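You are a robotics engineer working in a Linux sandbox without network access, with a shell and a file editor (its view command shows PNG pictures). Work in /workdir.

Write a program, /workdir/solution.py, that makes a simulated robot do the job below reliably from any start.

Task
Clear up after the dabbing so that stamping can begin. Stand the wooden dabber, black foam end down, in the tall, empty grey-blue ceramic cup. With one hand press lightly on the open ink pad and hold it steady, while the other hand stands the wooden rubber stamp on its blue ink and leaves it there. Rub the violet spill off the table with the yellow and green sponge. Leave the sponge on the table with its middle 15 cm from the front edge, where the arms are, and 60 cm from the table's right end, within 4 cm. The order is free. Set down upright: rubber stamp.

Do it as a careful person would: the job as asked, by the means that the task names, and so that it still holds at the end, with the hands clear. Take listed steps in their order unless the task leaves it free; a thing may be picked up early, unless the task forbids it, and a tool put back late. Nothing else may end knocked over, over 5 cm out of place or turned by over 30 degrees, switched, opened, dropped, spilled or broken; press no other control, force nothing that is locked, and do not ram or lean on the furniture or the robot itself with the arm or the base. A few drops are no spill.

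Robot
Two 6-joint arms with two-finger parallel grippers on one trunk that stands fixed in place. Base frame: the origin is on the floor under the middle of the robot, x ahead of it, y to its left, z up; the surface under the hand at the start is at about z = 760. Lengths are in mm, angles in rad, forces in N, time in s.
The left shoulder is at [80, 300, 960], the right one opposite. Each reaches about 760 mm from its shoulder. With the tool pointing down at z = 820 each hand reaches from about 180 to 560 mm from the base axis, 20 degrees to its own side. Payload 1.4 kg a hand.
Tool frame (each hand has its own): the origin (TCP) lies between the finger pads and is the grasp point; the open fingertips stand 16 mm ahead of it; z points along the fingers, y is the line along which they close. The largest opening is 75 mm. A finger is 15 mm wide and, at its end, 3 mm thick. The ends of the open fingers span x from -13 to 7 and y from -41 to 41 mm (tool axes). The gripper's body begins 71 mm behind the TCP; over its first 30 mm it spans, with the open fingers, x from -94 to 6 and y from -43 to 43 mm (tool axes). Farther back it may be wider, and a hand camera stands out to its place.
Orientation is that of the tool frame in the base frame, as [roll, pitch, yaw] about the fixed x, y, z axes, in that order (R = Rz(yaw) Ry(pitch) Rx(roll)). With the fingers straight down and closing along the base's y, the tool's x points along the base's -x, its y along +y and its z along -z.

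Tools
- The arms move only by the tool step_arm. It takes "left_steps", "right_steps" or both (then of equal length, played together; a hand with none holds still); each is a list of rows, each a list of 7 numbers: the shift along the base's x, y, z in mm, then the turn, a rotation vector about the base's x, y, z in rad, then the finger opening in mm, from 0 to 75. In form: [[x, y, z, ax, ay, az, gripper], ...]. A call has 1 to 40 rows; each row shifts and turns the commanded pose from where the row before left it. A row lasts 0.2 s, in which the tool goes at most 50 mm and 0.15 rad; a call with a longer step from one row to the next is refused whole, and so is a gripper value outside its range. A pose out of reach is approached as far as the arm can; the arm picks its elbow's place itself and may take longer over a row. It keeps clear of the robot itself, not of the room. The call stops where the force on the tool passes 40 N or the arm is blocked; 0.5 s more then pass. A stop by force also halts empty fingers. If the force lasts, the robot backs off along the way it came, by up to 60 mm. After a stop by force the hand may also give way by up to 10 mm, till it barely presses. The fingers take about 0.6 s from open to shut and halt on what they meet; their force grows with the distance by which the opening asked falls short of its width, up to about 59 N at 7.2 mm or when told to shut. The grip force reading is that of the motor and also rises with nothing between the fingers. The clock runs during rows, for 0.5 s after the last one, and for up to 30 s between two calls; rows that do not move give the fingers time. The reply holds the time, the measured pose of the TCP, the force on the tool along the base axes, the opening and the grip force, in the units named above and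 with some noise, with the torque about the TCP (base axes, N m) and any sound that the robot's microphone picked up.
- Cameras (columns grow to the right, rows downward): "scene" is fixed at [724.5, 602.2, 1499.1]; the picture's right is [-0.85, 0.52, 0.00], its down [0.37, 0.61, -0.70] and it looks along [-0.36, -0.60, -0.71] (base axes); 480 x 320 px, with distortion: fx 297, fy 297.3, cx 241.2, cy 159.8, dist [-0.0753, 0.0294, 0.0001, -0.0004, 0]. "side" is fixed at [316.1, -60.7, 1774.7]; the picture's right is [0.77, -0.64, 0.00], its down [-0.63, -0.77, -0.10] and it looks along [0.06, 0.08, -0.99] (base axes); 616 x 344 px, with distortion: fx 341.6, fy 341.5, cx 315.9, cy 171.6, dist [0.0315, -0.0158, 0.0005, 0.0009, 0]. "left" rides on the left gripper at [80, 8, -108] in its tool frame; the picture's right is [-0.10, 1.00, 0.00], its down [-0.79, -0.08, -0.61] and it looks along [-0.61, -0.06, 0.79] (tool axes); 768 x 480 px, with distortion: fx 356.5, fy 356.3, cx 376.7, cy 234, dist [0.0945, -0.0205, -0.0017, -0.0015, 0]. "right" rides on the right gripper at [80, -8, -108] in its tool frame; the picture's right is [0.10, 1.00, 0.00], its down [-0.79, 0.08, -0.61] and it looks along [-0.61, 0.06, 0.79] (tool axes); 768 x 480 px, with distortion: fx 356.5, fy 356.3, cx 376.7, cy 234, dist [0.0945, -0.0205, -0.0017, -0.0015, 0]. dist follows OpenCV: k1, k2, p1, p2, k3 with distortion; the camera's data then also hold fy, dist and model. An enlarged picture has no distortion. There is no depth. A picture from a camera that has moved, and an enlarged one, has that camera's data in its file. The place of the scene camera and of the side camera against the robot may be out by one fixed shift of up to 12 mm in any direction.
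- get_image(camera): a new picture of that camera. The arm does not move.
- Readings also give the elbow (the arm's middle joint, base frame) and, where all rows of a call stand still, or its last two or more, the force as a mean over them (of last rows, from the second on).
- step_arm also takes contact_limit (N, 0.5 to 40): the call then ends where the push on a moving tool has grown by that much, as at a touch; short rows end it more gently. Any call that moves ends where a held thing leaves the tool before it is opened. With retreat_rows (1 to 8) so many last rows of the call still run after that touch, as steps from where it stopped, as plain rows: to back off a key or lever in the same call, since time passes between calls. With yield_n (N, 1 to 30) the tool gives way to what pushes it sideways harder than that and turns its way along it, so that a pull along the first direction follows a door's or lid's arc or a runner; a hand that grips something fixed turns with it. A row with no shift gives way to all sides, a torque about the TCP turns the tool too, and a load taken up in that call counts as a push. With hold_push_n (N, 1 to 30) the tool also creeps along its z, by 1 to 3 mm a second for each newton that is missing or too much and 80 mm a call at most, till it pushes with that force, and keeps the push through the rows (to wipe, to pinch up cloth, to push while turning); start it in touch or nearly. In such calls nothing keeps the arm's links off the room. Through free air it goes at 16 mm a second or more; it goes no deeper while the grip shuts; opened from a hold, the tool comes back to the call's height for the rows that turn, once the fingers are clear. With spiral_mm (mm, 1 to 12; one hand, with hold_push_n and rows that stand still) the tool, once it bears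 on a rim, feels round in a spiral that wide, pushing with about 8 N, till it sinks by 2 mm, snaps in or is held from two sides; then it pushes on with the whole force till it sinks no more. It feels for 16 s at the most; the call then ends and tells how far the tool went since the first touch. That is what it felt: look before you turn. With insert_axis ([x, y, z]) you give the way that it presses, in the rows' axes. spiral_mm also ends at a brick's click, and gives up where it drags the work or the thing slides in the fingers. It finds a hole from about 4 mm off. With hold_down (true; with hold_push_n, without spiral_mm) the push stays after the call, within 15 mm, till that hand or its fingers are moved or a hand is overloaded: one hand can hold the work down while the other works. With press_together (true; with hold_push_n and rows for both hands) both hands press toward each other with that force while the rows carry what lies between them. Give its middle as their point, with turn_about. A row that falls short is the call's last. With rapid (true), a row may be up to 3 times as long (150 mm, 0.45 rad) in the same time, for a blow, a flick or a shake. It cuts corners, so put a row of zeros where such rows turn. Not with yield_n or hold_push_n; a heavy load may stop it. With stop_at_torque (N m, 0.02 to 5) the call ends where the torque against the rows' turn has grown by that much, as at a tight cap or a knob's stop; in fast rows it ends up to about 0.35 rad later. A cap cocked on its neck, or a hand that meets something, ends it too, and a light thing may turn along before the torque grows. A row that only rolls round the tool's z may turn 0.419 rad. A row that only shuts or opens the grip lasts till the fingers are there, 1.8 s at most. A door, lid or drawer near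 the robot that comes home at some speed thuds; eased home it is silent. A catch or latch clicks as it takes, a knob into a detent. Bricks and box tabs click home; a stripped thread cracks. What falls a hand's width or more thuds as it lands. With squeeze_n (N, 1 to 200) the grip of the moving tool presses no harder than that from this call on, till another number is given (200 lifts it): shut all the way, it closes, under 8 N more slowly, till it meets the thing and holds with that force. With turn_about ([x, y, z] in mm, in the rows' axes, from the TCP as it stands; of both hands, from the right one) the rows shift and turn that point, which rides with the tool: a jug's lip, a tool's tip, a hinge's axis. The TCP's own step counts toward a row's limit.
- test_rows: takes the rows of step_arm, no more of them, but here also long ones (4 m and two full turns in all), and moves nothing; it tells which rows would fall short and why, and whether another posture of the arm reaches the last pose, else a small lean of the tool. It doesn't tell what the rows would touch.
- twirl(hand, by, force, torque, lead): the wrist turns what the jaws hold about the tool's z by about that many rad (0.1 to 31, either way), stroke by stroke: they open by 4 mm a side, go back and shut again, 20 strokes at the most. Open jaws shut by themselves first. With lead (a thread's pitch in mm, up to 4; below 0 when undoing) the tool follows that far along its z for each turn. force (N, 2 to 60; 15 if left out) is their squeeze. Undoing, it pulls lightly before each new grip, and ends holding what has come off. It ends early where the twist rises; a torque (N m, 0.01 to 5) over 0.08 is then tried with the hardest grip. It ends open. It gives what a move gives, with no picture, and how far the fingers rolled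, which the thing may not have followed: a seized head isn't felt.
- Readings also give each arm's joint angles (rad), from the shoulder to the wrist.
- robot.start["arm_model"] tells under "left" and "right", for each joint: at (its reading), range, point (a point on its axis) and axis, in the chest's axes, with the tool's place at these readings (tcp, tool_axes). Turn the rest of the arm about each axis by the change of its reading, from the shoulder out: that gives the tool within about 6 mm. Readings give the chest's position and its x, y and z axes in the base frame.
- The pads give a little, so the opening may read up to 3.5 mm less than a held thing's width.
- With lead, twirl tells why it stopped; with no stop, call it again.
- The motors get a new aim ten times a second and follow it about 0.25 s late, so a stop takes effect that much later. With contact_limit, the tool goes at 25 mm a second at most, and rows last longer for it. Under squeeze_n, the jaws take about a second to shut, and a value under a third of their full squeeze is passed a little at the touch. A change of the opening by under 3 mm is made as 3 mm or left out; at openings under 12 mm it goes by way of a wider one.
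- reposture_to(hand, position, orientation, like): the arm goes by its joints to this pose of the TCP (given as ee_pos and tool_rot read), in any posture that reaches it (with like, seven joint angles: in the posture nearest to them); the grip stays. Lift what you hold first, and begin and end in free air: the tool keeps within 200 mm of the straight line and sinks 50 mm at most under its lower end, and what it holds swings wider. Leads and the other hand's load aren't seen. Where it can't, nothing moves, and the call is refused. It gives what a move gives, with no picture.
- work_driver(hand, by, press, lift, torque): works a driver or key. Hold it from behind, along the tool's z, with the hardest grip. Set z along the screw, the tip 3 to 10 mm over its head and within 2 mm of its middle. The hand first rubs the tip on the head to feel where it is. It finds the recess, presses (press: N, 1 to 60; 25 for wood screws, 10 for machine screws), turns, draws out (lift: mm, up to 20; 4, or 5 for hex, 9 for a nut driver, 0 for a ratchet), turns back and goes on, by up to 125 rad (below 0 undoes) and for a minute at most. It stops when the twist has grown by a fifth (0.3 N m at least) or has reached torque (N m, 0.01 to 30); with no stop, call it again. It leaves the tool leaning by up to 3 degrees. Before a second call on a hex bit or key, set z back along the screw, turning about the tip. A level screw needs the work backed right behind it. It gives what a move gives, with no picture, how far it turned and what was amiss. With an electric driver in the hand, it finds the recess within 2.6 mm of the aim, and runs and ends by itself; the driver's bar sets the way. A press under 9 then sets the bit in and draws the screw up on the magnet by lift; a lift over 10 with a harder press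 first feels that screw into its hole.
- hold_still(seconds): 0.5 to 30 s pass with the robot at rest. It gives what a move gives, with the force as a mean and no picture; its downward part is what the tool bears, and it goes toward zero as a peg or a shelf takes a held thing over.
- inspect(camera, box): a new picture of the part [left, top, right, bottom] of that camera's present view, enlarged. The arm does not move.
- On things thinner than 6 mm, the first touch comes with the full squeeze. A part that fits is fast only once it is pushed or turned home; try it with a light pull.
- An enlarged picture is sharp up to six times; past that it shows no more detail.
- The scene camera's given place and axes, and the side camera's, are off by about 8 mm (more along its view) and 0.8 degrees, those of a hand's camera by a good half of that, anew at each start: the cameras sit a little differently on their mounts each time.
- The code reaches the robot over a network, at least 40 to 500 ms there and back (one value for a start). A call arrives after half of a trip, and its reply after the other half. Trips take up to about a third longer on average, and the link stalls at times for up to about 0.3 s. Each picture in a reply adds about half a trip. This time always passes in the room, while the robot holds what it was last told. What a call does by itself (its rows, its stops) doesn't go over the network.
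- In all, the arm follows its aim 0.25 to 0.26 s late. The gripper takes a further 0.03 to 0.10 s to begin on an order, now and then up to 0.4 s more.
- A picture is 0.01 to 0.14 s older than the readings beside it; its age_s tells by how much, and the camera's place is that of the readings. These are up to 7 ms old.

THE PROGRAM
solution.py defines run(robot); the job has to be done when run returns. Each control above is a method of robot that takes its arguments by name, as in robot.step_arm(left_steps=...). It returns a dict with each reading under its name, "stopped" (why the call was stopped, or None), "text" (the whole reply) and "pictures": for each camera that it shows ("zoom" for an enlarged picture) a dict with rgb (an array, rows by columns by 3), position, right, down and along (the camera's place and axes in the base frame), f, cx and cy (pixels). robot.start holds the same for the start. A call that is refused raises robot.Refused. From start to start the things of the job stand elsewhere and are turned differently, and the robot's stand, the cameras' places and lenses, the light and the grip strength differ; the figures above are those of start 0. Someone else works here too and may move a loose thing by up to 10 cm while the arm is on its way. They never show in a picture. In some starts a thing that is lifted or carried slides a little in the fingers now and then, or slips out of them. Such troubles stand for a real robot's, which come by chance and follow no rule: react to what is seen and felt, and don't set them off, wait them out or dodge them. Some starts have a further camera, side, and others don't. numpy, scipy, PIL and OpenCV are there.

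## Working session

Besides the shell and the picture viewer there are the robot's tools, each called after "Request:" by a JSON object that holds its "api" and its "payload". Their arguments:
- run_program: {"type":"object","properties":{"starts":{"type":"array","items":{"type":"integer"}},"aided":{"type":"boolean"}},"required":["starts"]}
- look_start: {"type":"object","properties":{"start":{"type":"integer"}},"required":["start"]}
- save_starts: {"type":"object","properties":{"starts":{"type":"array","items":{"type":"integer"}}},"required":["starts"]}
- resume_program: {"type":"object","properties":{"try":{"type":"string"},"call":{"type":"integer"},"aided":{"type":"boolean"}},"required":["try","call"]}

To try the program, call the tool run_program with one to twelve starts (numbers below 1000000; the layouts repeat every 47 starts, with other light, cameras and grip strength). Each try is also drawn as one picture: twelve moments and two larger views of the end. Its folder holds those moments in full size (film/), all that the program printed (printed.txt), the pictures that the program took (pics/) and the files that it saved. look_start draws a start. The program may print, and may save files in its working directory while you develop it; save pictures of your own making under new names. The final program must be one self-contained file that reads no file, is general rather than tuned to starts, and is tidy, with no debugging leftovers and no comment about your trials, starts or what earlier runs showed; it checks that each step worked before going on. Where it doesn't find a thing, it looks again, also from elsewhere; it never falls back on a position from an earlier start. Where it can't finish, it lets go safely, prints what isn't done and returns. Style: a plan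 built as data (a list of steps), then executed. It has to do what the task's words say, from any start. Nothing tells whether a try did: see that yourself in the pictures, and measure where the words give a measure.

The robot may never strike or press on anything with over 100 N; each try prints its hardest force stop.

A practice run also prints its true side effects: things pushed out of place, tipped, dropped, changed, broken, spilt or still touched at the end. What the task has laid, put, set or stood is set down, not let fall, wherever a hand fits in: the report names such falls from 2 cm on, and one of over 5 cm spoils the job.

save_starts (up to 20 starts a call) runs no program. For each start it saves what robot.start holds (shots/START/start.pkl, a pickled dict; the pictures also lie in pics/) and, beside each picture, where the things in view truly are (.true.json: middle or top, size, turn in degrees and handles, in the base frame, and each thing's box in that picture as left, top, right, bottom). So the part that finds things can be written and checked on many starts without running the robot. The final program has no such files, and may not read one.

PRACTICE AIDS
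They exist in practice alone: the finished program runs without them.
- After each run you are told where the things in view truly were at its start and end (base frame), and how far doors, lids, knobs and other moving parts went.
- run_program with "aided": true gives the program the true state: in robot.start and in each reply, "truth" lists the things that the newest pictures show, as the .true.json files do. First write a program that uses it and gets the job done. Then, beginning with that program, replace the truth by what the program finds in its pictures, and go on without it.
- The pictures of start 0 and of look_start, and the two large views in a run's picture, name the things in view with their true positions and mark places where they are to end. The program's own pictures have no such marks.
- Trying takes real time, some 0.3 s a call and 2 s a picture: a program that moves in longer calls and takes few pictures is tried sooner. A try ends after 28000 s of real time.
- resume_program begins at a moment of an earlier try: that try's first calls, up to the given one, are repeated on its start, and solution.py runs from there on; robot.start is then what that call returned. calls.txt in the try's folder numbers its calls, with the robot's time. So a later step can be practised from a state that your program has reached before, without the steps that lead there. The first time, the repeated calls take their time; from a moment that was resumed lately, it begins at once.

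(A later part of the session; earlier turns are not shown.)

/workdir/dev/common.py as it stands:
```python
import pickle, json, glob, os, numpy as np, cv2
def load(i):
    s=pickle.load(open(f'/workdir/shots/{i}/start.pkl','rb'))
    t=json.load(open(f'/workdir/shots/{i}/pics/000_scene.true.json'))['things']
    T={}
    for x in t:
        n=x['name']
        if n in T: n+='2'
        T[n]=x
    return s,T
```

```bash
cd /workdir/runs/005_start0; ls . pics film | head -70; cut -c1-260 printed.txt | head -120; head -5 calls.txt
```

```text
.:
calls.txt
film
film.png
log.pkl
pics
printed.txt
solution.py

film:
00_0s.png
01_0s.png
02_6s.png
03_6s.png
04_11s.png
05_11s.png
06_17s.png
07_17s.png
08_22s.png
09_22s.png
10_24s.png
11_24s.png

pics:
000_left.json
000_left.png
000_right.json
000_right.png
000_scene.json
000_scene.png
000_side.json
000_side.png
001_zoom.json
001_zoom.png
002_zoom.json
002_zoom.png
003_zoom.json
003_zoom.png
004_zoom.json
004_zoom.png
005_zoom.json
005_zoom.png
006_zoom.json
006_zoom.png
040_right.json
040_right.png
['Refused', 'start']
z1 None None None None None None None None ['zoom']
3.95 times; it has an f, cx and cy of its own
{'position': array([ 724.5,  602.2, 1499.1]), 'right': array([-0.8538,  0.5207,  0.    ]), 'down': array([ 0.3716,  0.6094, -0.7004]), 'along': array([-0.3647, -0.598 , -0.7138]), 'f': 1174.6, 'cx': 124.7, 'cy': -40.4, 'age_s': 0.03, 'rgb': (320, 480, 3)}
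z2 None None None None None None None None ['zoom']
z3 None None None None None None None None ['zoom']
z4 None None None None None None None None ['zoom']
z5 None None None None None None None None ['zoom']
z6 None None None None None None None None ['zoom']
{'position': array([ 724.5,  602.2, 1499.1]), 'right': array([-0.8538,  0.5207,  0.    ]), 'down': array([ 0.3716,  0.6094, -0.7004]), 'along': array([-0.3647, -0.598 , -0.7138]), 'f': 283.2, 'cx': 240.8, 'cy': 159.7, 'age_s': 0.044, 'rgb': (320, 480, 3)}
still 2.5 [396.5, 298.8, 886.2] [3.136, -0.002, 3.129] [0.1, -0.7, -0.6] [398.5, -303.8, 884.6] [-3.135, 0.007, 3.139] [-0.5, -0.7, 0.0] None []
time: 2.5
left_ee_pos: [396.5, 298.8, 886.2]
left_tool_rot: [3.136, -0.002, 3.129]
left_ft_force: [0.1, -0.7, -0.6]
left_mean force: [0.07, -0.07, 0.0]
left_ft_torque: [-0.01, -0.01, -0.01]
left_grip_width: 74.9
left_grip_force: 0.0
left_joint angles: [0.007, 0.466, 0.0, 1.627, 1.052, 1.576, -0.005]
left_elbow: [198.0, 299.0, 1196.0]
right_ee_pos: [398.5, -303.8, 884.6]
right_tool_rot: [-3.135, 0.007, 3.139]
right_ft_force: [-0.5, -0.7, 0.0]
right_mean force: [0.13, -0.24, 0.01]
right_ft_torque: [-0.01, 0.01, 0.01]
right_grip_width: 74.9
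right_grip_force: 0.0
right_joint angles: [-0.007, 0.466, 0.0, 1.627, 1.04, 1.578, -0.005]
right_elbow: [199.0, -300.8, 1196.1]
chest position: [0.0, 0.0, 960.1]
chest axes: [[1.0, 0.0, 0.0], [0.0, 1.0, 0.0], [0.0, 0.0, 1.0]]
zero 3.3 [396.5, 298.8, 886.2] [3.136, -0.002, 3.129] [0.2, 0.4, -0.7] [398.5, -303.8, 884.5] [-3.135, 0.007, 3.139] [0.4, -0.3, -0.4] None []
time: 3.3
left_ee_pos: [396.5, 298.8, 886.2]
left_tool_rot: [3.136, -0.002, 3.129]
left_ft_force: [0.2, 0.4, -0.7]
left_mean force: [-0.12, 0.19, 0.22]
left_ft_torque: [0.02, 0.03, 0.0]
left_grip_width: 74.9
left_grip_force: 0.0
left_joint angles: [0.007, 0.466, 0.0, 1.627, 1.052, 1.576, -0.005]
left_elbow: [198.0, 299.0, 1196.0]
right_ee_pos: [398.5, -303.8, 884.5]
right_tool_rot: [-3.135, 0.007, 3.139]
right_ft_force: [0.4, -0.3, -0.4]
right_mean force: [0.17, 0.03, 0.25]
right_ft_torque: [0.0, 0.0, 0.02]
right_grip_width: 74.9
right_grip_force: 0.0
right_joint angles: [-0.007, 0.466, 0.0, 1.627, 1.04, 1.578, -0.005]
right_elbow: [199.0, -300.8, 1196.1]
left joints allow a turn about the tool's z of: [2.094, -2.094]
right joints allow a turn about the tool's z of: [2.094, -2.094]
chest position: [0.0, 0.0, 960.1]
chest axes: [[1.0, 0.0, 0.0], [0.0, 1.0, 0.0], [0.0, 0.0, 1.0]]
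zero 4.1 [396.5, 298.8, 886.2] [3.136, -0.002, 3.129] [1.0, -0.6, -0.4] [398.5, -303.8, 884.5] [-3.135, 0.007, 3.139] [-0.5, -0.9, 0.0] None []
zero 4.9 [396.5, 298.8, 886.2] [3.136, -0.002, 3.129] [0.0, -0.9, 0.1] [398.5, -303.7, 884.5] [-3.135, 0.007, 3.139] [-0.4, 0.2, 0.4] None []
zero 5.7 [396.5, 298.8, 886.2] [3.136, -0.002, 3.129] [-0.4, -1.1, -0.3] [398.5, -303.7, 884.5] [-3.135, 0.007, 3.139] [0.0, -0.5, 0.5] None []
up100 7.1 [396.3, 299.3, 979.9] [3.136, -0.016, 3.129] [-4.7, -0.8, -3.7] [399.4, -303.0, 980.1] [-3.135, -0.002, -3.141] [-0.8, 0.3, -1.8] None []
time: 7.1
left_ee_pos: [396.3, 299.3, 979.9]
left_tool_rot: [3.136, -0.016, 3.129]
left_ft_force: [-4.7, -0.8, -3.7]
left_ft_torque: [0.03, -0.05, 0.01]
left_grip_width: 74.9
left_grip_force: 0.0
left_joint angles: [0.005, 0.44, 0.0, 1.288, 1.428, 1.576, -0.007]
left_elbow: [192.0, 299.0, 1198.9]
right_ee_pos: [399.4, -303.0, 980.1]
right_tool_rot: [-3.135, -0.002, -3.141]
right_ft_force: [-0.8, 0.3, -1.8]
right_ft_torque: [0.01, -0.07, 0.0]
right_grip_width: 74.9
right_grip_force: 0.0
right_joint angles: [-0.005, 0.442, 0.0, 1.283, 1.419, 1.578, -0.005]
right_elbow: [193.1, -300.8, 1198.9]
left joints allow a turn about the tool's z of: [2.094, -2.094]
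right joints allow a turn about the tool's z of: [2.094, -2.094]
chest position: [0.0, 0.0, 960.1]
chest axes: [[1.0, 0.0, 0.0], [0.0, 1.0, 0.0], [0.0, 0.0, 1.0]]
zero 7.9 [396.3, 299.0, 980.7] [3.136, -0.014, 3.129] [-0.9, -0.1, -2.2] [399.5, -303.4, 980.1] [-3.135, -0.002, -3.141] [0.0, -1.0, -2.5] None []
x+2 8.7 [396.3, 299.0, 980.7] [3.136, -0.014, 3.129] [-0.7, 0.0, -2.2] [400.8, -304.2, 982.3] [-3.134, 0.004, 3.14] [-5.0, 0.4, -3.6] None []
x+2 9.5 [396.4, 299.0, 980.8] [3.136, -0.014, 3.129] [-1.8, -0.5, -1.9] [402.5, -303.5, 985.3] [-3.135, 0.012, 3.141] [-3.3, 0.0, -2.4] None []
x+2 10.3 [396.4, 299.0, 980.8] [3.136, -0.014, 3.129] [-1.9, -0.1, -1.4] [405.0, -303.2, 986.7] [-3.135, 0.017, -3.141] [-5.6, -0.6, -0.6] None []
x+2 11.1 [396.4, 299.0, 980.9] [3.136, -0.012, 3.13] [-1.1, -0.4, -1.3] [405.7, -303.7, 986.4] [-3.135, 0.016, -3.141] [-5.2, -1.6, -2.1] None []
x+2 11.9 [396.5, 299.0, 980.9] [3.136, -0.012, 3.13] [-1.0, -0.1, -1.4] [408.4, -303.5, 985.6] [-3.134, 0.014, 3.141] [-5.2, -0.2, -2.8] None []
x+2 12.7 [396.5, 299.0, 980.9] [3.136, -0.012, 3.13] [-0.9, 0.4, -2.5] [409.6, -303.3, 986.4] [-3.134, 0.014, 3.141] [-8.5, -0.1, -4.0] None []
x-2 13.5 [396.5, 299.0, 981.0] [3.136, -0.012, 3.13] [-0.6, 0.4, -2.0] [409.9, -304.1, 986.4] [-3.134, 0.016, 3.14] [1.5, -0.7, 1.5] None []
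x-2 14.3 [396.6, 299.0, 981.0] [3.136, -0.012, 3.13] [-1.3, 0.3, -1.1] [407.3, -303.9, 983.7] [-3.135, 0.002, 3.14] [3.5, 0.9, 1.5] None []
x-2 15.1 [396.6, 299.0, 981.1] [3.136, -0.012, 3.13] [-1.0, 0.1, -1.3] [404.3, -303.6, 981.0] [-3.135, -0.007, 3.14] [6.1, 0.1, 2.5] None []
x-2 15.9 [396.6, 299.0, 981.1] [3.136, -0.012, 3.13] [-0.7, 0.2, -2.1] [401.8, -303.8, 981.1] [-3.135, -0.007, 3.14] [4.8, 0.3, 2.2] None []
x-2 16.8 [396.6, 299.0, 981.2] [3.136, -0.012, 3.13] [-0.9, 0.1, -1.5] [399.6, -303.8, 980.8] [-3.135, -0.007, 3.14] [2.2, 0.2, 0.6] None []
x-2 17.6 [396.7, 299.0, 981.2] [3.136, -0.012, 3.13] [-1.7, -0.4, -1.6] [398.5, -303.8, 981.2] [-3.135, -0.007, 3.14] [6.3, -0.5, 1.6] None []
y+2 18.4 [396.7, 299.0, 981.2] [3.136, -0.012, 3.13] [-1.3, -0.9, -1.9] [398.2, -302.7, 980.9] [-3.135, -0.009, 3.141] [3.8, 0.1, 1.1] None []
y+2 19.2 [396.7, 298.9, 981.3] [3.136, -0.011, 3.13] [-1.4, 1.6, -1.1] [398.3, -300.9, 980.9] [-3.135, -0.009, 3.141] [-0.2, 0.1, -0.2] None []
y+2 20.0 [396.8, 298.9, 981.3] [3.136, -0.011, 3.13] [-1.1, 0.6, -2.1] [398.2, -298.2, 980.9] [-3.135, -0.007, 3.141] [4.9, -1.0, 1.6] None []
y+2 20.8 [396.8, 298.9, 981.4] [3.136, -0.011, 3.13] [-1.3, -1.4, -1.1] [398.2, -296.2, 981.1] [-3.134, -0.007, -3.14] [3.7, -0.3, 0.5] None []
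z-2 21.6 [396.8, 298.9, 981.4] [3.136, -0.011, 3.13] [-0.8, -0.3, -0.9] [398.5, -295.5, 980.2] [-3.135, -0.005, -3.14] [9.2, -0.9, 3.1] None []
z-2 22.4 [396.8, 298.9, 981.4] [3.136, -0.011, 3.13] [-1.2, 0.0, -0.8] [398.2, -295.5, 978.2] [-3.135, -0.007, -3.14] [3.6, -1.2, 0.5] None []
z-2 23.2 [396.8, 298.9, 981.5] [3.136, -0.011, 3.13] [-0.3, 0.3, -1.6] [398.4, -295.5, 976.9] [-3.135, -0.005, -3.14] [4.2, -0.3, 1.9] None []
z-2 24.1 [396.9, 298.9, 981.5] [3.136, -0.011, 3.13] [-0.7, 0.4, -2.2] [397.7, -295.6, 973.5] [-3.135, -0.009, 3.141] [-0.5, -0.6, -1.0] None []
{'stopped': None, 'text': 'right hand would fall short: row 1 (row 1: joint 4 at its end (1 is at the shoulder); short by 246.0 mm and 0.0 rad; no clear posture reaches the last pose from here)', 'right hand would fall short': 'row 1 (row 1: joint 4 at its end
{'stopped': None, 'text': 'every row is in reach', 'every row is in reach': '', 'truth': [{'name': 'varnish dabber', 'centre': [439.0, 257.0, 810.0], 'size': [25.0, 25.0, 100.0], 'yaw': -12.0, 'tilt': 0, 'foot_top_z': [760.0, 860.0]}, {'name': 'brush pot', 'ce
img None None None None None None None None ['right']
taken
1 0.1 s inspect
2 0.2 s inspect
3 0.4 s inspect
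4 0.5 s inspect
5 0.7 s inspect
```

```bash
cd /workdir/runs/005_start0; python3 -c "
import cv2,numpy as np
ims=[cv2.imread(f'pics/00{i}_zoom.png') for i in range(1,7)]
cv2.imwrite('/workdir/dev/v.png',np.vstack([np.hstack(ims[:3]),np.hstack(ims[3:])]))"
```

```text
(no output)
```

View /workdir/dev/v.png

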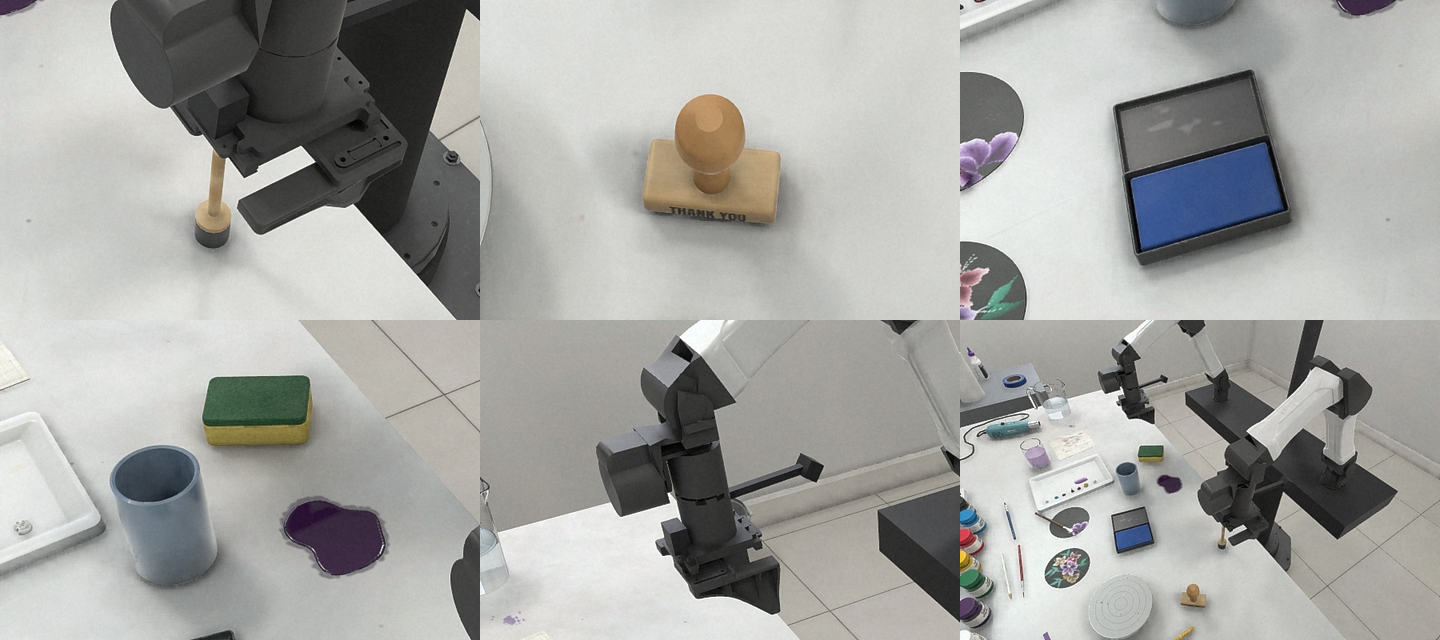

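```bash
cd /workdir; cat > dev/kin.py <<'E'
import numpy as np
from scipy.spatial.transform import Rotation as Rot
SIDE={'left':1.0,'right':-1.0}
L1,L2,L3,L4,OFF,BEND=263.95,252.2,74.1,166.1,44.2,0.2403
def tool_R(heading,tilt,roll=0.0):
    """tool z leans by tilt from straight down toward heading; roll about the tool's z"""
    c,s=np.cos(heading),np.sin(heading); ct,st=np.cos(tilt),np.sin(tilt)
    z=np.array([c*st,s*st,-ct]); x=np.array([-c*ct,-s*ct,-st]); y=np.cross(z,x)
    cr,sr=np.cos(roll),np.sin(roll)
    return np.column_stack([cr*x+sr*y,-sr*x+cr*y,z])
def ik(hand,p,R):
    w=p-L4*R[:,2]-OFF*R[:,0]
    base=np.array([60.0,300*SIDE[hand],960.0])
    yaw=np.arctan2(w[1]-base[1],w[0]-base[0])
    e=np.array([np.cos(yaw),np.sin(yaw),0]); n=np.array([-e[1],e[0],0])
    z=R[:,2]
    b=np.arcsin(np.clip(z@n,-1,1))
    pitch=np.arctan2(z@e,z[2])%(2*np.pi)
    d=np.sin(pitch)*e+np.array([0,0,np.cos(pitch)])
    j5=w-L3*d; sh=base+20*e
    r,h=(j5-sh)@e,j5[2]-sh[2]; D=np.hypot(r,h)
    c=(D*D-L1*L1-L2*L2)/(2*L1*L2)
    if abs(c)>1: return None
    k=np.arccos(c)
    q2=np.arctan2(r,h)-np.arctan2(L2*np.sin(k),L1+L2*np.cos(k))
    q4=k+BEND; q5=pitch-q2-q4
    x0=np.cross(n,d); y0=np.cross(z,x0)
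    roll=np.arctan2(R[:,0]@y0,R[:,0]@x0)
    return np.array([yaw,q2,q4,q5,b,roll])
LO=np.array([-2.5,-1.5,0.45,-1.5,-1.5,-2.03]); HI=np.array([2.5,2.0,3.0,1.5,1.5,2.03])
def ok(q): return q is not None and (q>LO).all() and (q<HI).all()
def pose(r,hand): return np.array(r[hand+'_ee_pos'],float),Rot.from_euler('xyz',r[hand+'_tool_rot']).as_matrix()
class Bot:
    def __init__(s,robot): s.robot=robot; s.r=robot.start; s.grip={'left':75,'right':75}; s.log=[]
    def go(s,hand,p,R,grip=None,speed=35,fix=1,**kw):
        for it in range(1+fix):
            p0,R0=pose(s.r,hand)
            d=np.array(p)-p0; w=Rot.from_matrix(R@R0.T).as_rotvec()
            n=int(max(1,np.ceil(np.linalg.norm(d)/speed),np.ceil(np.linalg.norm(w)/0.12)))
            if grip is not None: s.grip[hand]=grip
            rows=[[*(d/n),*(w/n),s.grip[hand]]]*n
            while rows:
                s.r=s.robot.step_arm(**{hand+'_steps':[list(map(float,x)) for x in rows[:40]]},**kw); rows=rows[40:]
            if s.r['stopped']: print('STOP',s.r['stopped']); break
        return s.r
    def snap(s,tag,cam):
        r=s.robot.get_image(camera=cam); s.log.append((tag,{k:v for k,v in s.r.items() if k not in('pictures','text')},r['pictures'][cam],r.get('truth'))); return r['pictures'][cam]
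    def zoom(s,tag,cam,c,half):
        P=s.robot.start['pictures'][cam]; d=np.array(c)-P['position']; z=d@P['along']
        u,v=P['cx']+P['f']*d@P['right']/z,P['cy']+P['f']*d@P['down']/z; k=P['f']*half/z
        H,W=P['rgb'].shape[:2]
        box=[max(0,u-k),max(0,v-k),min(W,u+k),min(H,v+k)]
        r=s.robot.inspect(camera=cam,box=[int(round(b)) for b in box]); s.log.append((tag,{k:v for k,v in s.r.items() if k not in('pictures','text')},r['pictures']['zoom'],r.get('truth'))); return r['pictures']['zoom']
E
cd dev; python3 -c "
from common import *; from kin import *
s,T=load(0)
for h in SIDE: print(ik(h,*pose(s,h)).round(3), s[h+'_joint angles'])
"
cd ..; cat > solution.py <<'E'
import sys; sys.path.insert(0,'/workdir/dev')
from kin import *
import pickle
def run(robot):
    b=Bot(robot); D=np.radians
    # gripper outlines seen from above
    b.go('right',[400,-300,980],tool_R(0,0))
    b.go('left',[400,300,980],tool_R(0,0))
    p=np.array([560,-130,1100.]); h=D(20)
    for roll in (0,90):
        b.go('right',p,tool_R(h,D(90),D(roll)))
        for g in (75,0):
            b.go('right',p,tool_R(h,D(90),D(roll)),grip=g); b.r=robot.hold_still(seconds=0.6)
            c=p-130*tool_R(h,D(90))[:,2]
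            b.zoom(f'grip r{roll} g{g}','side',c,150)
            b.snap(f'fing r{roll} g{g}','right')
    b.go('right',p,tool_R(h,D(90)),grip=75)
    b.go('right',[400,-300,980],tool_R(0,0))
    # side views of the things
    def view(hand,tag,c,head,tilt,back,up):
        R=tool_R(D(head),D(tilt)); p=np.array(c)-back*np.array([np.cos(D(head)),np.sin(D(head)),0])+[0,0,up]
        q=ik(hand,p,R); print(tag,p.round(),None if q is None else q.round(2))
        if not ok(q): return
        p0,R0=pose(b.r,hand)
        b.go(hand,[p0[0],p0[1],max(p0[2],950)],R0,fix=0)
        b.go(hand,[p[0],p[1],max(p[2],950)],R,fix=0); b.go(hand,p,R); b.snap(tag,hand)
    view('right','sponge',[442,-217,760],15,0,0,130)
    view('right','sponge',[442,-217,760],15,35,20,100)
    view('right','cup',[576,-99,760],20,15,30,170)
    view('right','cup',[576,-99,760],20,45,70,120)
    view('right','pad',[640,63,760],30,45,70,170)
    b.go('right',[400,-300,980],tool_R(0,0))
    view('left','dabber',[439,257,760],-5,45,60,90)
    view('left','dabber',[439,257,760],-5,20,40,140)
    view('left','stamp',[593,351,760],20,45,50,140)
    view('left','stamp',[593,351,760],40,50,30,80)
    view('left','pad',[640,63,760],-25,25,70,130)
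    view('left','pad',[640,63,760],-25,40,40,80)
    pickle.dump(b.log,open('log.pkl','wb'))
E
```

```text
[-0.007  0.467  1.623  1.054  0.006  0.006] [0.005, 0.466, 0.0, 1.627, 1.052, 1.576, -0.005]
[-0.006  0.467  1.628  1.04  -0.007 -0.006] [-0.005, 0.466, 0.0, 1.627, 1.04, 1.578, -0.005]
```

Request:
{"api": "run_program", "payload": {"starts": [0]}}

```text
start 0: the program ran to its end; ended at 87 s after 84 calls; force stops 0; side effects: none; picture: runs/006_start0/film.png
truly, at the start (base frame, mm): varnish dabber middle [439.0, 257.0, 810.0], turned -12.0 degrees; brush pot middle [576.0, -99.0, 807.0], turned 2.0 degrees; rubber stamp middle [593.0, 351.0, 799.0], turned 142.0 degrees; ink pad middle [640.0, 63.0, 768.0], turned 167.0 degrees; ink pad top [648.0, 98.0, 774.0], turned 167.0 degrees; sponge middle [442.0, -217.0, 776.0]; craft table top [738.0, -50.0, 760.0], turned -90.0 degrees; paint rag middle [687.0, -466.0, 761.0], its own corners [[606.0, -399.0, 761.0], [625.0, -546.0, 763.0], [767.0, -531.0, 767.0], [754.0, -386.0, 762.0]], 100% lying open; yellow wide brush middle [710.0, 409.0, 765.0], turned 3.0 degrees; turntable plate middle [750.0, 280.0, 801.0], turned to -0.0 degrees (shut 0.0, open 360.0); paint palette middle [744.0, -247.0, 765.0], turned -89.0 degrees; painting turntable middle [750.0, 280.0, 776.0], turned -90.0 degrees; old silver disc middle [690.0, 530.0, 761.0], turned -78.0 degrees; rinse jar middle [820.0, -415.0, 805.0], turned -90.0 degrees
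truly, at the end (base frame, mm): varnish dabber middle [439.0, 257.0, 810.0], turned -12.0 degrees; brush pot middle [576.0, -99.0, 807.0], turned 2.0 degrees; rubber stamp middle [593.0, 351.0, 799.0], turned 142.0 degrees; ink pad middle [664.0, 119.0, 768.0], turned 161.0 degrees; ink pad top [675.0, 153.0, 774.0], turned 161.0 degrees; sponge middle [442.0, -217.0, 776.0]; craft table top [738.0, -50.0, 760.0], turned -90.0 degrees; brown flat brush bristles middle [795.0, -18.0, 766.0], turned to 0.2 degrees (shut 0.0, open 65.0); bouquet disc middle [840.0, 85.0, 761.0], turned -90.0 degrees; turntable plate middle [750.0, 280.0, 801.0], turned to -0.0 degrees (shut 0.0, open 360.0); half-painted disc middle [796.0, -69.0, 761.0], turned 12.0 degrees; painting turntable middle [750.0, 280.0, 776.0], turned -90.0 degrees; brown flat brush middle [840.0, -92.0, 765.0], turned 121.0 degrees; yellow wide brush middle [710.0, 409.0, 765.0], turned 3.0 degrees; red liner brush middle [950.0, 18.0, 763.0], turned 86.0 degrees; red liner brush bristles middle [956.0, 104.0, 763.0], turned to 0.8 degrees (shut 0.0, open 65.0)
truly, parts that move: turntable plate turns from 0 (shut) to 360 (open) degrees: -0 at the start, -0 to -0 on the way, -0 at the end; brown flat brush bristles turns from 0 (shut) to 65 (open) degrees: 0.2 at the start, 0.2 to 0.2 on the way, 0.2 at the end; yellow wide brush bristles turns from 0 (shut) to 65 (open) degrees: 0.3 at the start, 0.3 to 0.3 on the way, 0.3 at the end; red liner brush bristles turns from 0 (shut) to 65 (open) degrees: 0.8 at the start, 0.8 to 0.8 on the way, 0.8 at the end
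sponge [ 442. -217.  890.] [ 0.22  0.68  1.28  1.19  0.   -0.04]
sponge [ 423. -222.  860.] [ 0.2   0.15  2.25  0.14  0.03 -0.05]
cup [ 548. -109.  930.] None
cup [ 510. -123.  880.] [ 0.38  0.41  1.91  0.04 -0.02  0.02]
pad [579.  28. 930.] [ 0.57  0.88  0.92  0.56 -0.03  0.03]
dabber [379. 262. 850.] [-0.13 -0.08  2.64 -0.2   0.03 -0.03]
dabber [399. 260. 900.] [-0.12  0.16  1.97  0.66  0.01 -0.03]
stamp [546. 334. 900.] [ 0.01  0.4   1.82  0.16  0.24 -0.24]
stamp [570. 332. 840.] [-0.07  0.63  1.75  0.05  0.56 -0.56]
pad [577.  93. 890.] [-0.38  1.02  0.68  1.01 -0.02  0.05]
pad [604.  80. 840.] [-0.38  0.89  1.22  0.34 -0.04  0.05]
```

```bash
cd /workdir/dev; cat >> common.py <<'E'
def sheet(ims,cols,path='/workdir/dev/v.png',size=None):
    ims=[i if size is None else cv2.resize(i,size,interpolation=cv2.INTER_AREA) for i in ims]
    h=max(i.shape[0] for i in ims); w=max(i.shape[1] for i in ims)
    rows=(len(ims)+cols-1)//cols
    out=np.zeros((rows*h,cols*w,3),np.uint8)
    for k,i in enumerate(ims):
        if i.ndim==2: i=np.dstack([i]*3)
        out[(k//cols)*h:(k//cols)*h+i.shape[0],(k%cols)*w:(k%cols)*w+i.shape[1]]=i
    cv2.imwrite(path,out[:,:,::-1])
def lab(im,t):
    im=np.ascontiguousarray(im).copy(); cv2.putText(im,str(t),(5,18),0,0.6,(255,0,0),2); return im
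E
python3 -c "
from common import *
from kin import *
L=pickle.load(open('../runs/006_start0/log.pkl','rb'))
ims=[]
for t,r,P,_ in L:
    if t.startswith('grip'):
        p,R=pose(r,'right'); k=2 if 'r0' in t else 2
        # orthographic resample in the horizontal plane through the tool's axis
        z=R[:,2]; a=R[:,1] if 'r0' in t else R[:,0]
        o=p-44*R[:,0] if 'r0' in t else p
        U,V=np.meshgrid(np.arange(-300,40,.5),np.arange(-130,130,.5))
        X=o+U[...,None]*z+V[...,None]*a-P['position']
        d=X@P['along']; im=cv2.remap(P['rgb'],(P['cx']+P['f']*(X@P['right'])/d).astype('f4'),(P['cy']+P['f']*(X@P['down'])/d).astype('f4'),cv2.INTER_CUBIC)
        im=(255*(im/255.)**.6).astype('u1')
        for u in range(-300,40,50): cv2.line(im,((u+300)*2,0),((u+300)*2,520),(255,0,0) if u==0 else (0,160,255),1)
        for v in range(-100,130,50): cv2.line(im,(0,(v+130)*2),(680,(v+130)*2),(255,0,0) if v==0 else (0,160,255),1)
        ims.append(lab(im,t))
sheet(ims,2)
sheet([lab(P['rgb'],t) for t,r,P,_ in L if not t.startswith('grip') and t not in ('fing r90 g75','fing r90 g0')],3,'v2.png',(640,400))
"
```

```text
(no output)
```

View /workdir/dev/v.png

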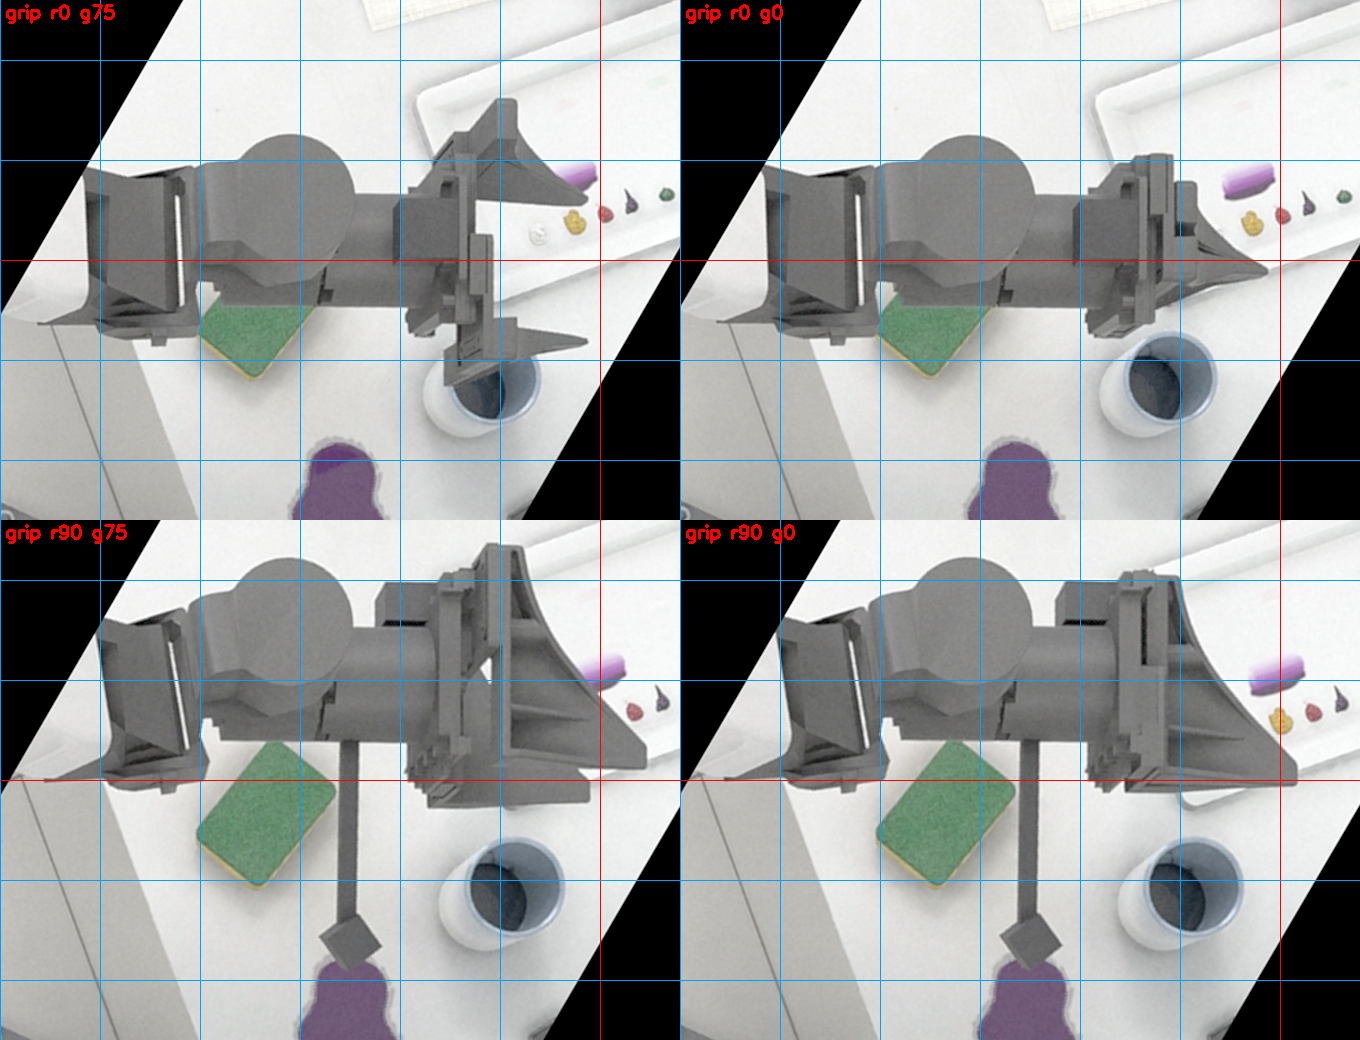

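View /workdir/dev/v2.png

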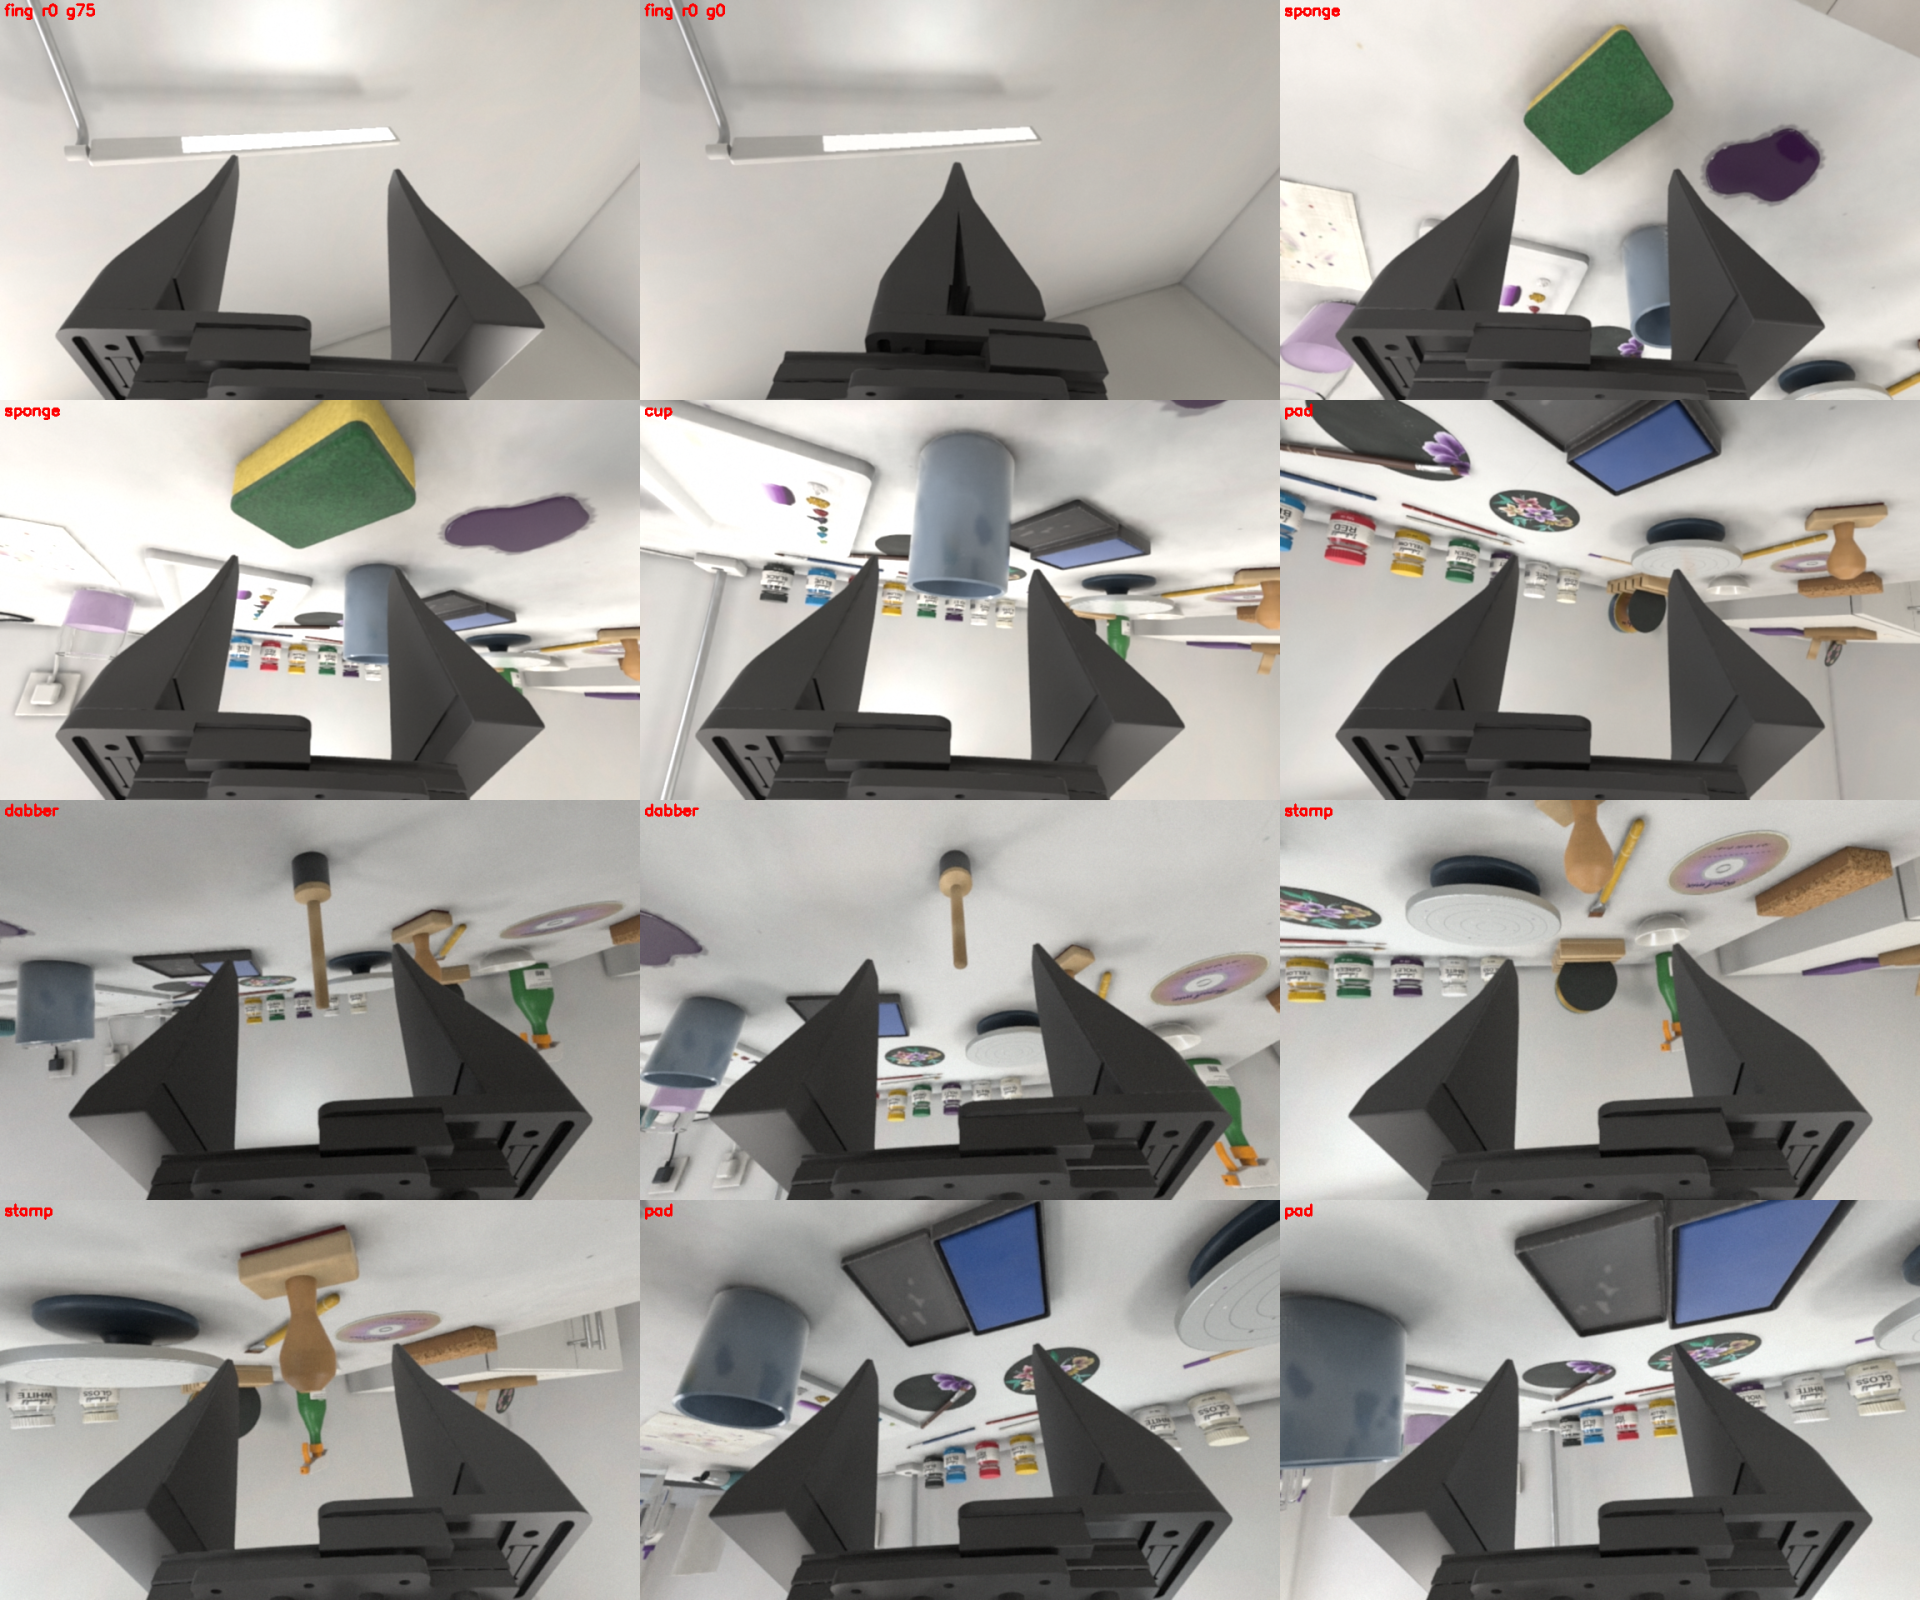

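```bash
cd /workdir/dev; python3 -c "import matplotlib; print(matplotlib.__version__)"; cat > colstat.py <<'E'
from common import *
def white(rgb):
    x=cv2.resize(rgb,None,fx=.25,fy=.25,interpolation=cv2.INTER_AREA).reshape(-1,3).astype(float)
    l=x.mean(1); ok=(x.max(1)<250)
    sel=ok&(l>np.percentile(l[ok],60))
    return np.median(x[sel],0)
names=['varnish dabber','rubber stamp','brush pot','ink pad','sponge','yellow wide brush','sanding block','old silver disc']
H={n:np.zeros((240,240)) for n in names}; H2={n:np.zeros((240,240)) for n in names}
for i in range(47):
    s,T=load(i)
    for cam in s['pictures']:
        P=s['pictures'][cam]; w=white(P['rgb'])
        im=np.log((cv2.GaussianBlur(P['rgb'].astype('f4'),(0,0),.7)+6)/(w+6))
        for t in json.load(open(f'/workdir/shots/{i}/pics/000_{cam}.true.json'))['things']:
            if t['name'] in names and 'box' in t:
                l,tp,r,b=np.maximum(t['box'],0); x=im[tp:b,l:r].reshape(-1,3)
                if len(x)<20: continue
                H[t['name']]+=np.histogram2d(x[:,2]-x[:,1],x[:,0]-x[:,1],240,[[-1.2,1.2]]*2)[0]/len(x)
                H2[t['name']]+=np.histogram2d(-x.mean(1),x[:,2]-x[:,0],240,[[-.4,2.0],[-1.2,1.2]])[0]/len(x)
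ims=[]
for HH in (H,H2):
  for n in names:
    h=np.log1p(HH[n]*300); h=cv2.applyColorMap((255*h/h.max()).astype('u1'),cv2.COLORMAP_INFERNO)[:,:,::-1].copy()
    h=cv2.resize(h,(360,360),interpolation=cv2.INTER_NEAREST)
    for k in range(0,360,30): 
        c=(0,200,0) if k==180 else (0,70,0)
        cv2.line(h,(k,0),(k,360),c,1); cv2.line(h,(0,k),(360,k),c if HH is H else ((0,200,0) if k==60 else (0,70,0)),1)
    ims.append(lab(h,n))
sheet(ims,4)
E
python3 colstat.py
```

```text
Traceback (most recent call last):
  File "<string>", line 1, in <module>
    import matplotlib; print(matplotlib.__version__)
    ^^^^^^^^^^^^^^^^^
ModuleNotFoundError: No module named 'matplotlib'
```

View /workdir/dev/v.png

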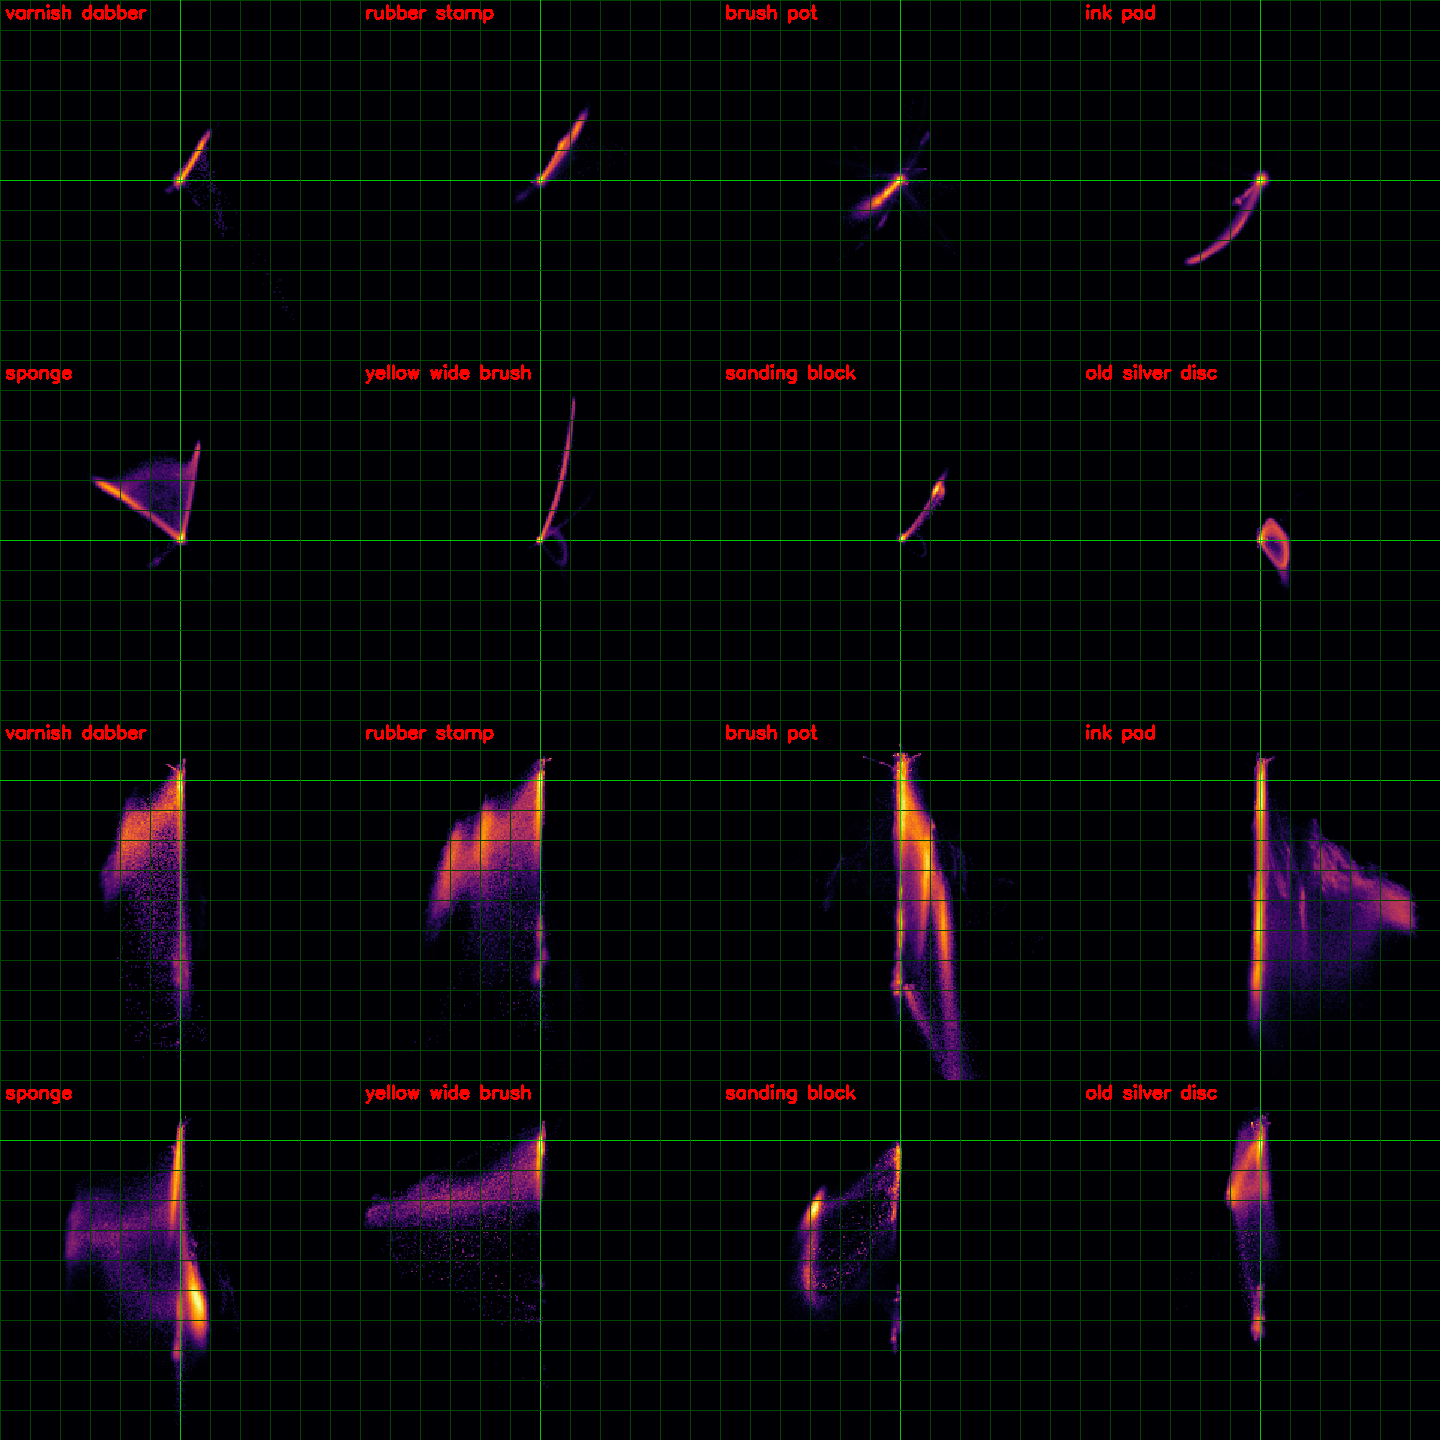

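```bash
cd /workdir/dev; python3 -c "
from common import *
L=pickle.load(open('../runs/006_start0/log.pkl','rb'))
P=[x[2]['rgb'] for x in L if x[0] in('sponge','cup','pad','dabber','stamp')]
def crop(im,x,y,w,h,k): return cv2.resize(im[y:y+h,x:x+w][::-1,::-1],None,fx=k,fy=k,interpolation=cv2.INTER_CUBIC)
ims=[crop(P[4],300,50,160,210,3),crop(P[7],270,20,180,220,3),crop(P[9],260,0,240,200,3),crop(P[1],260,0,260,200,2.7)]
sheet(ims,2)"
```

```text
(no output)
```

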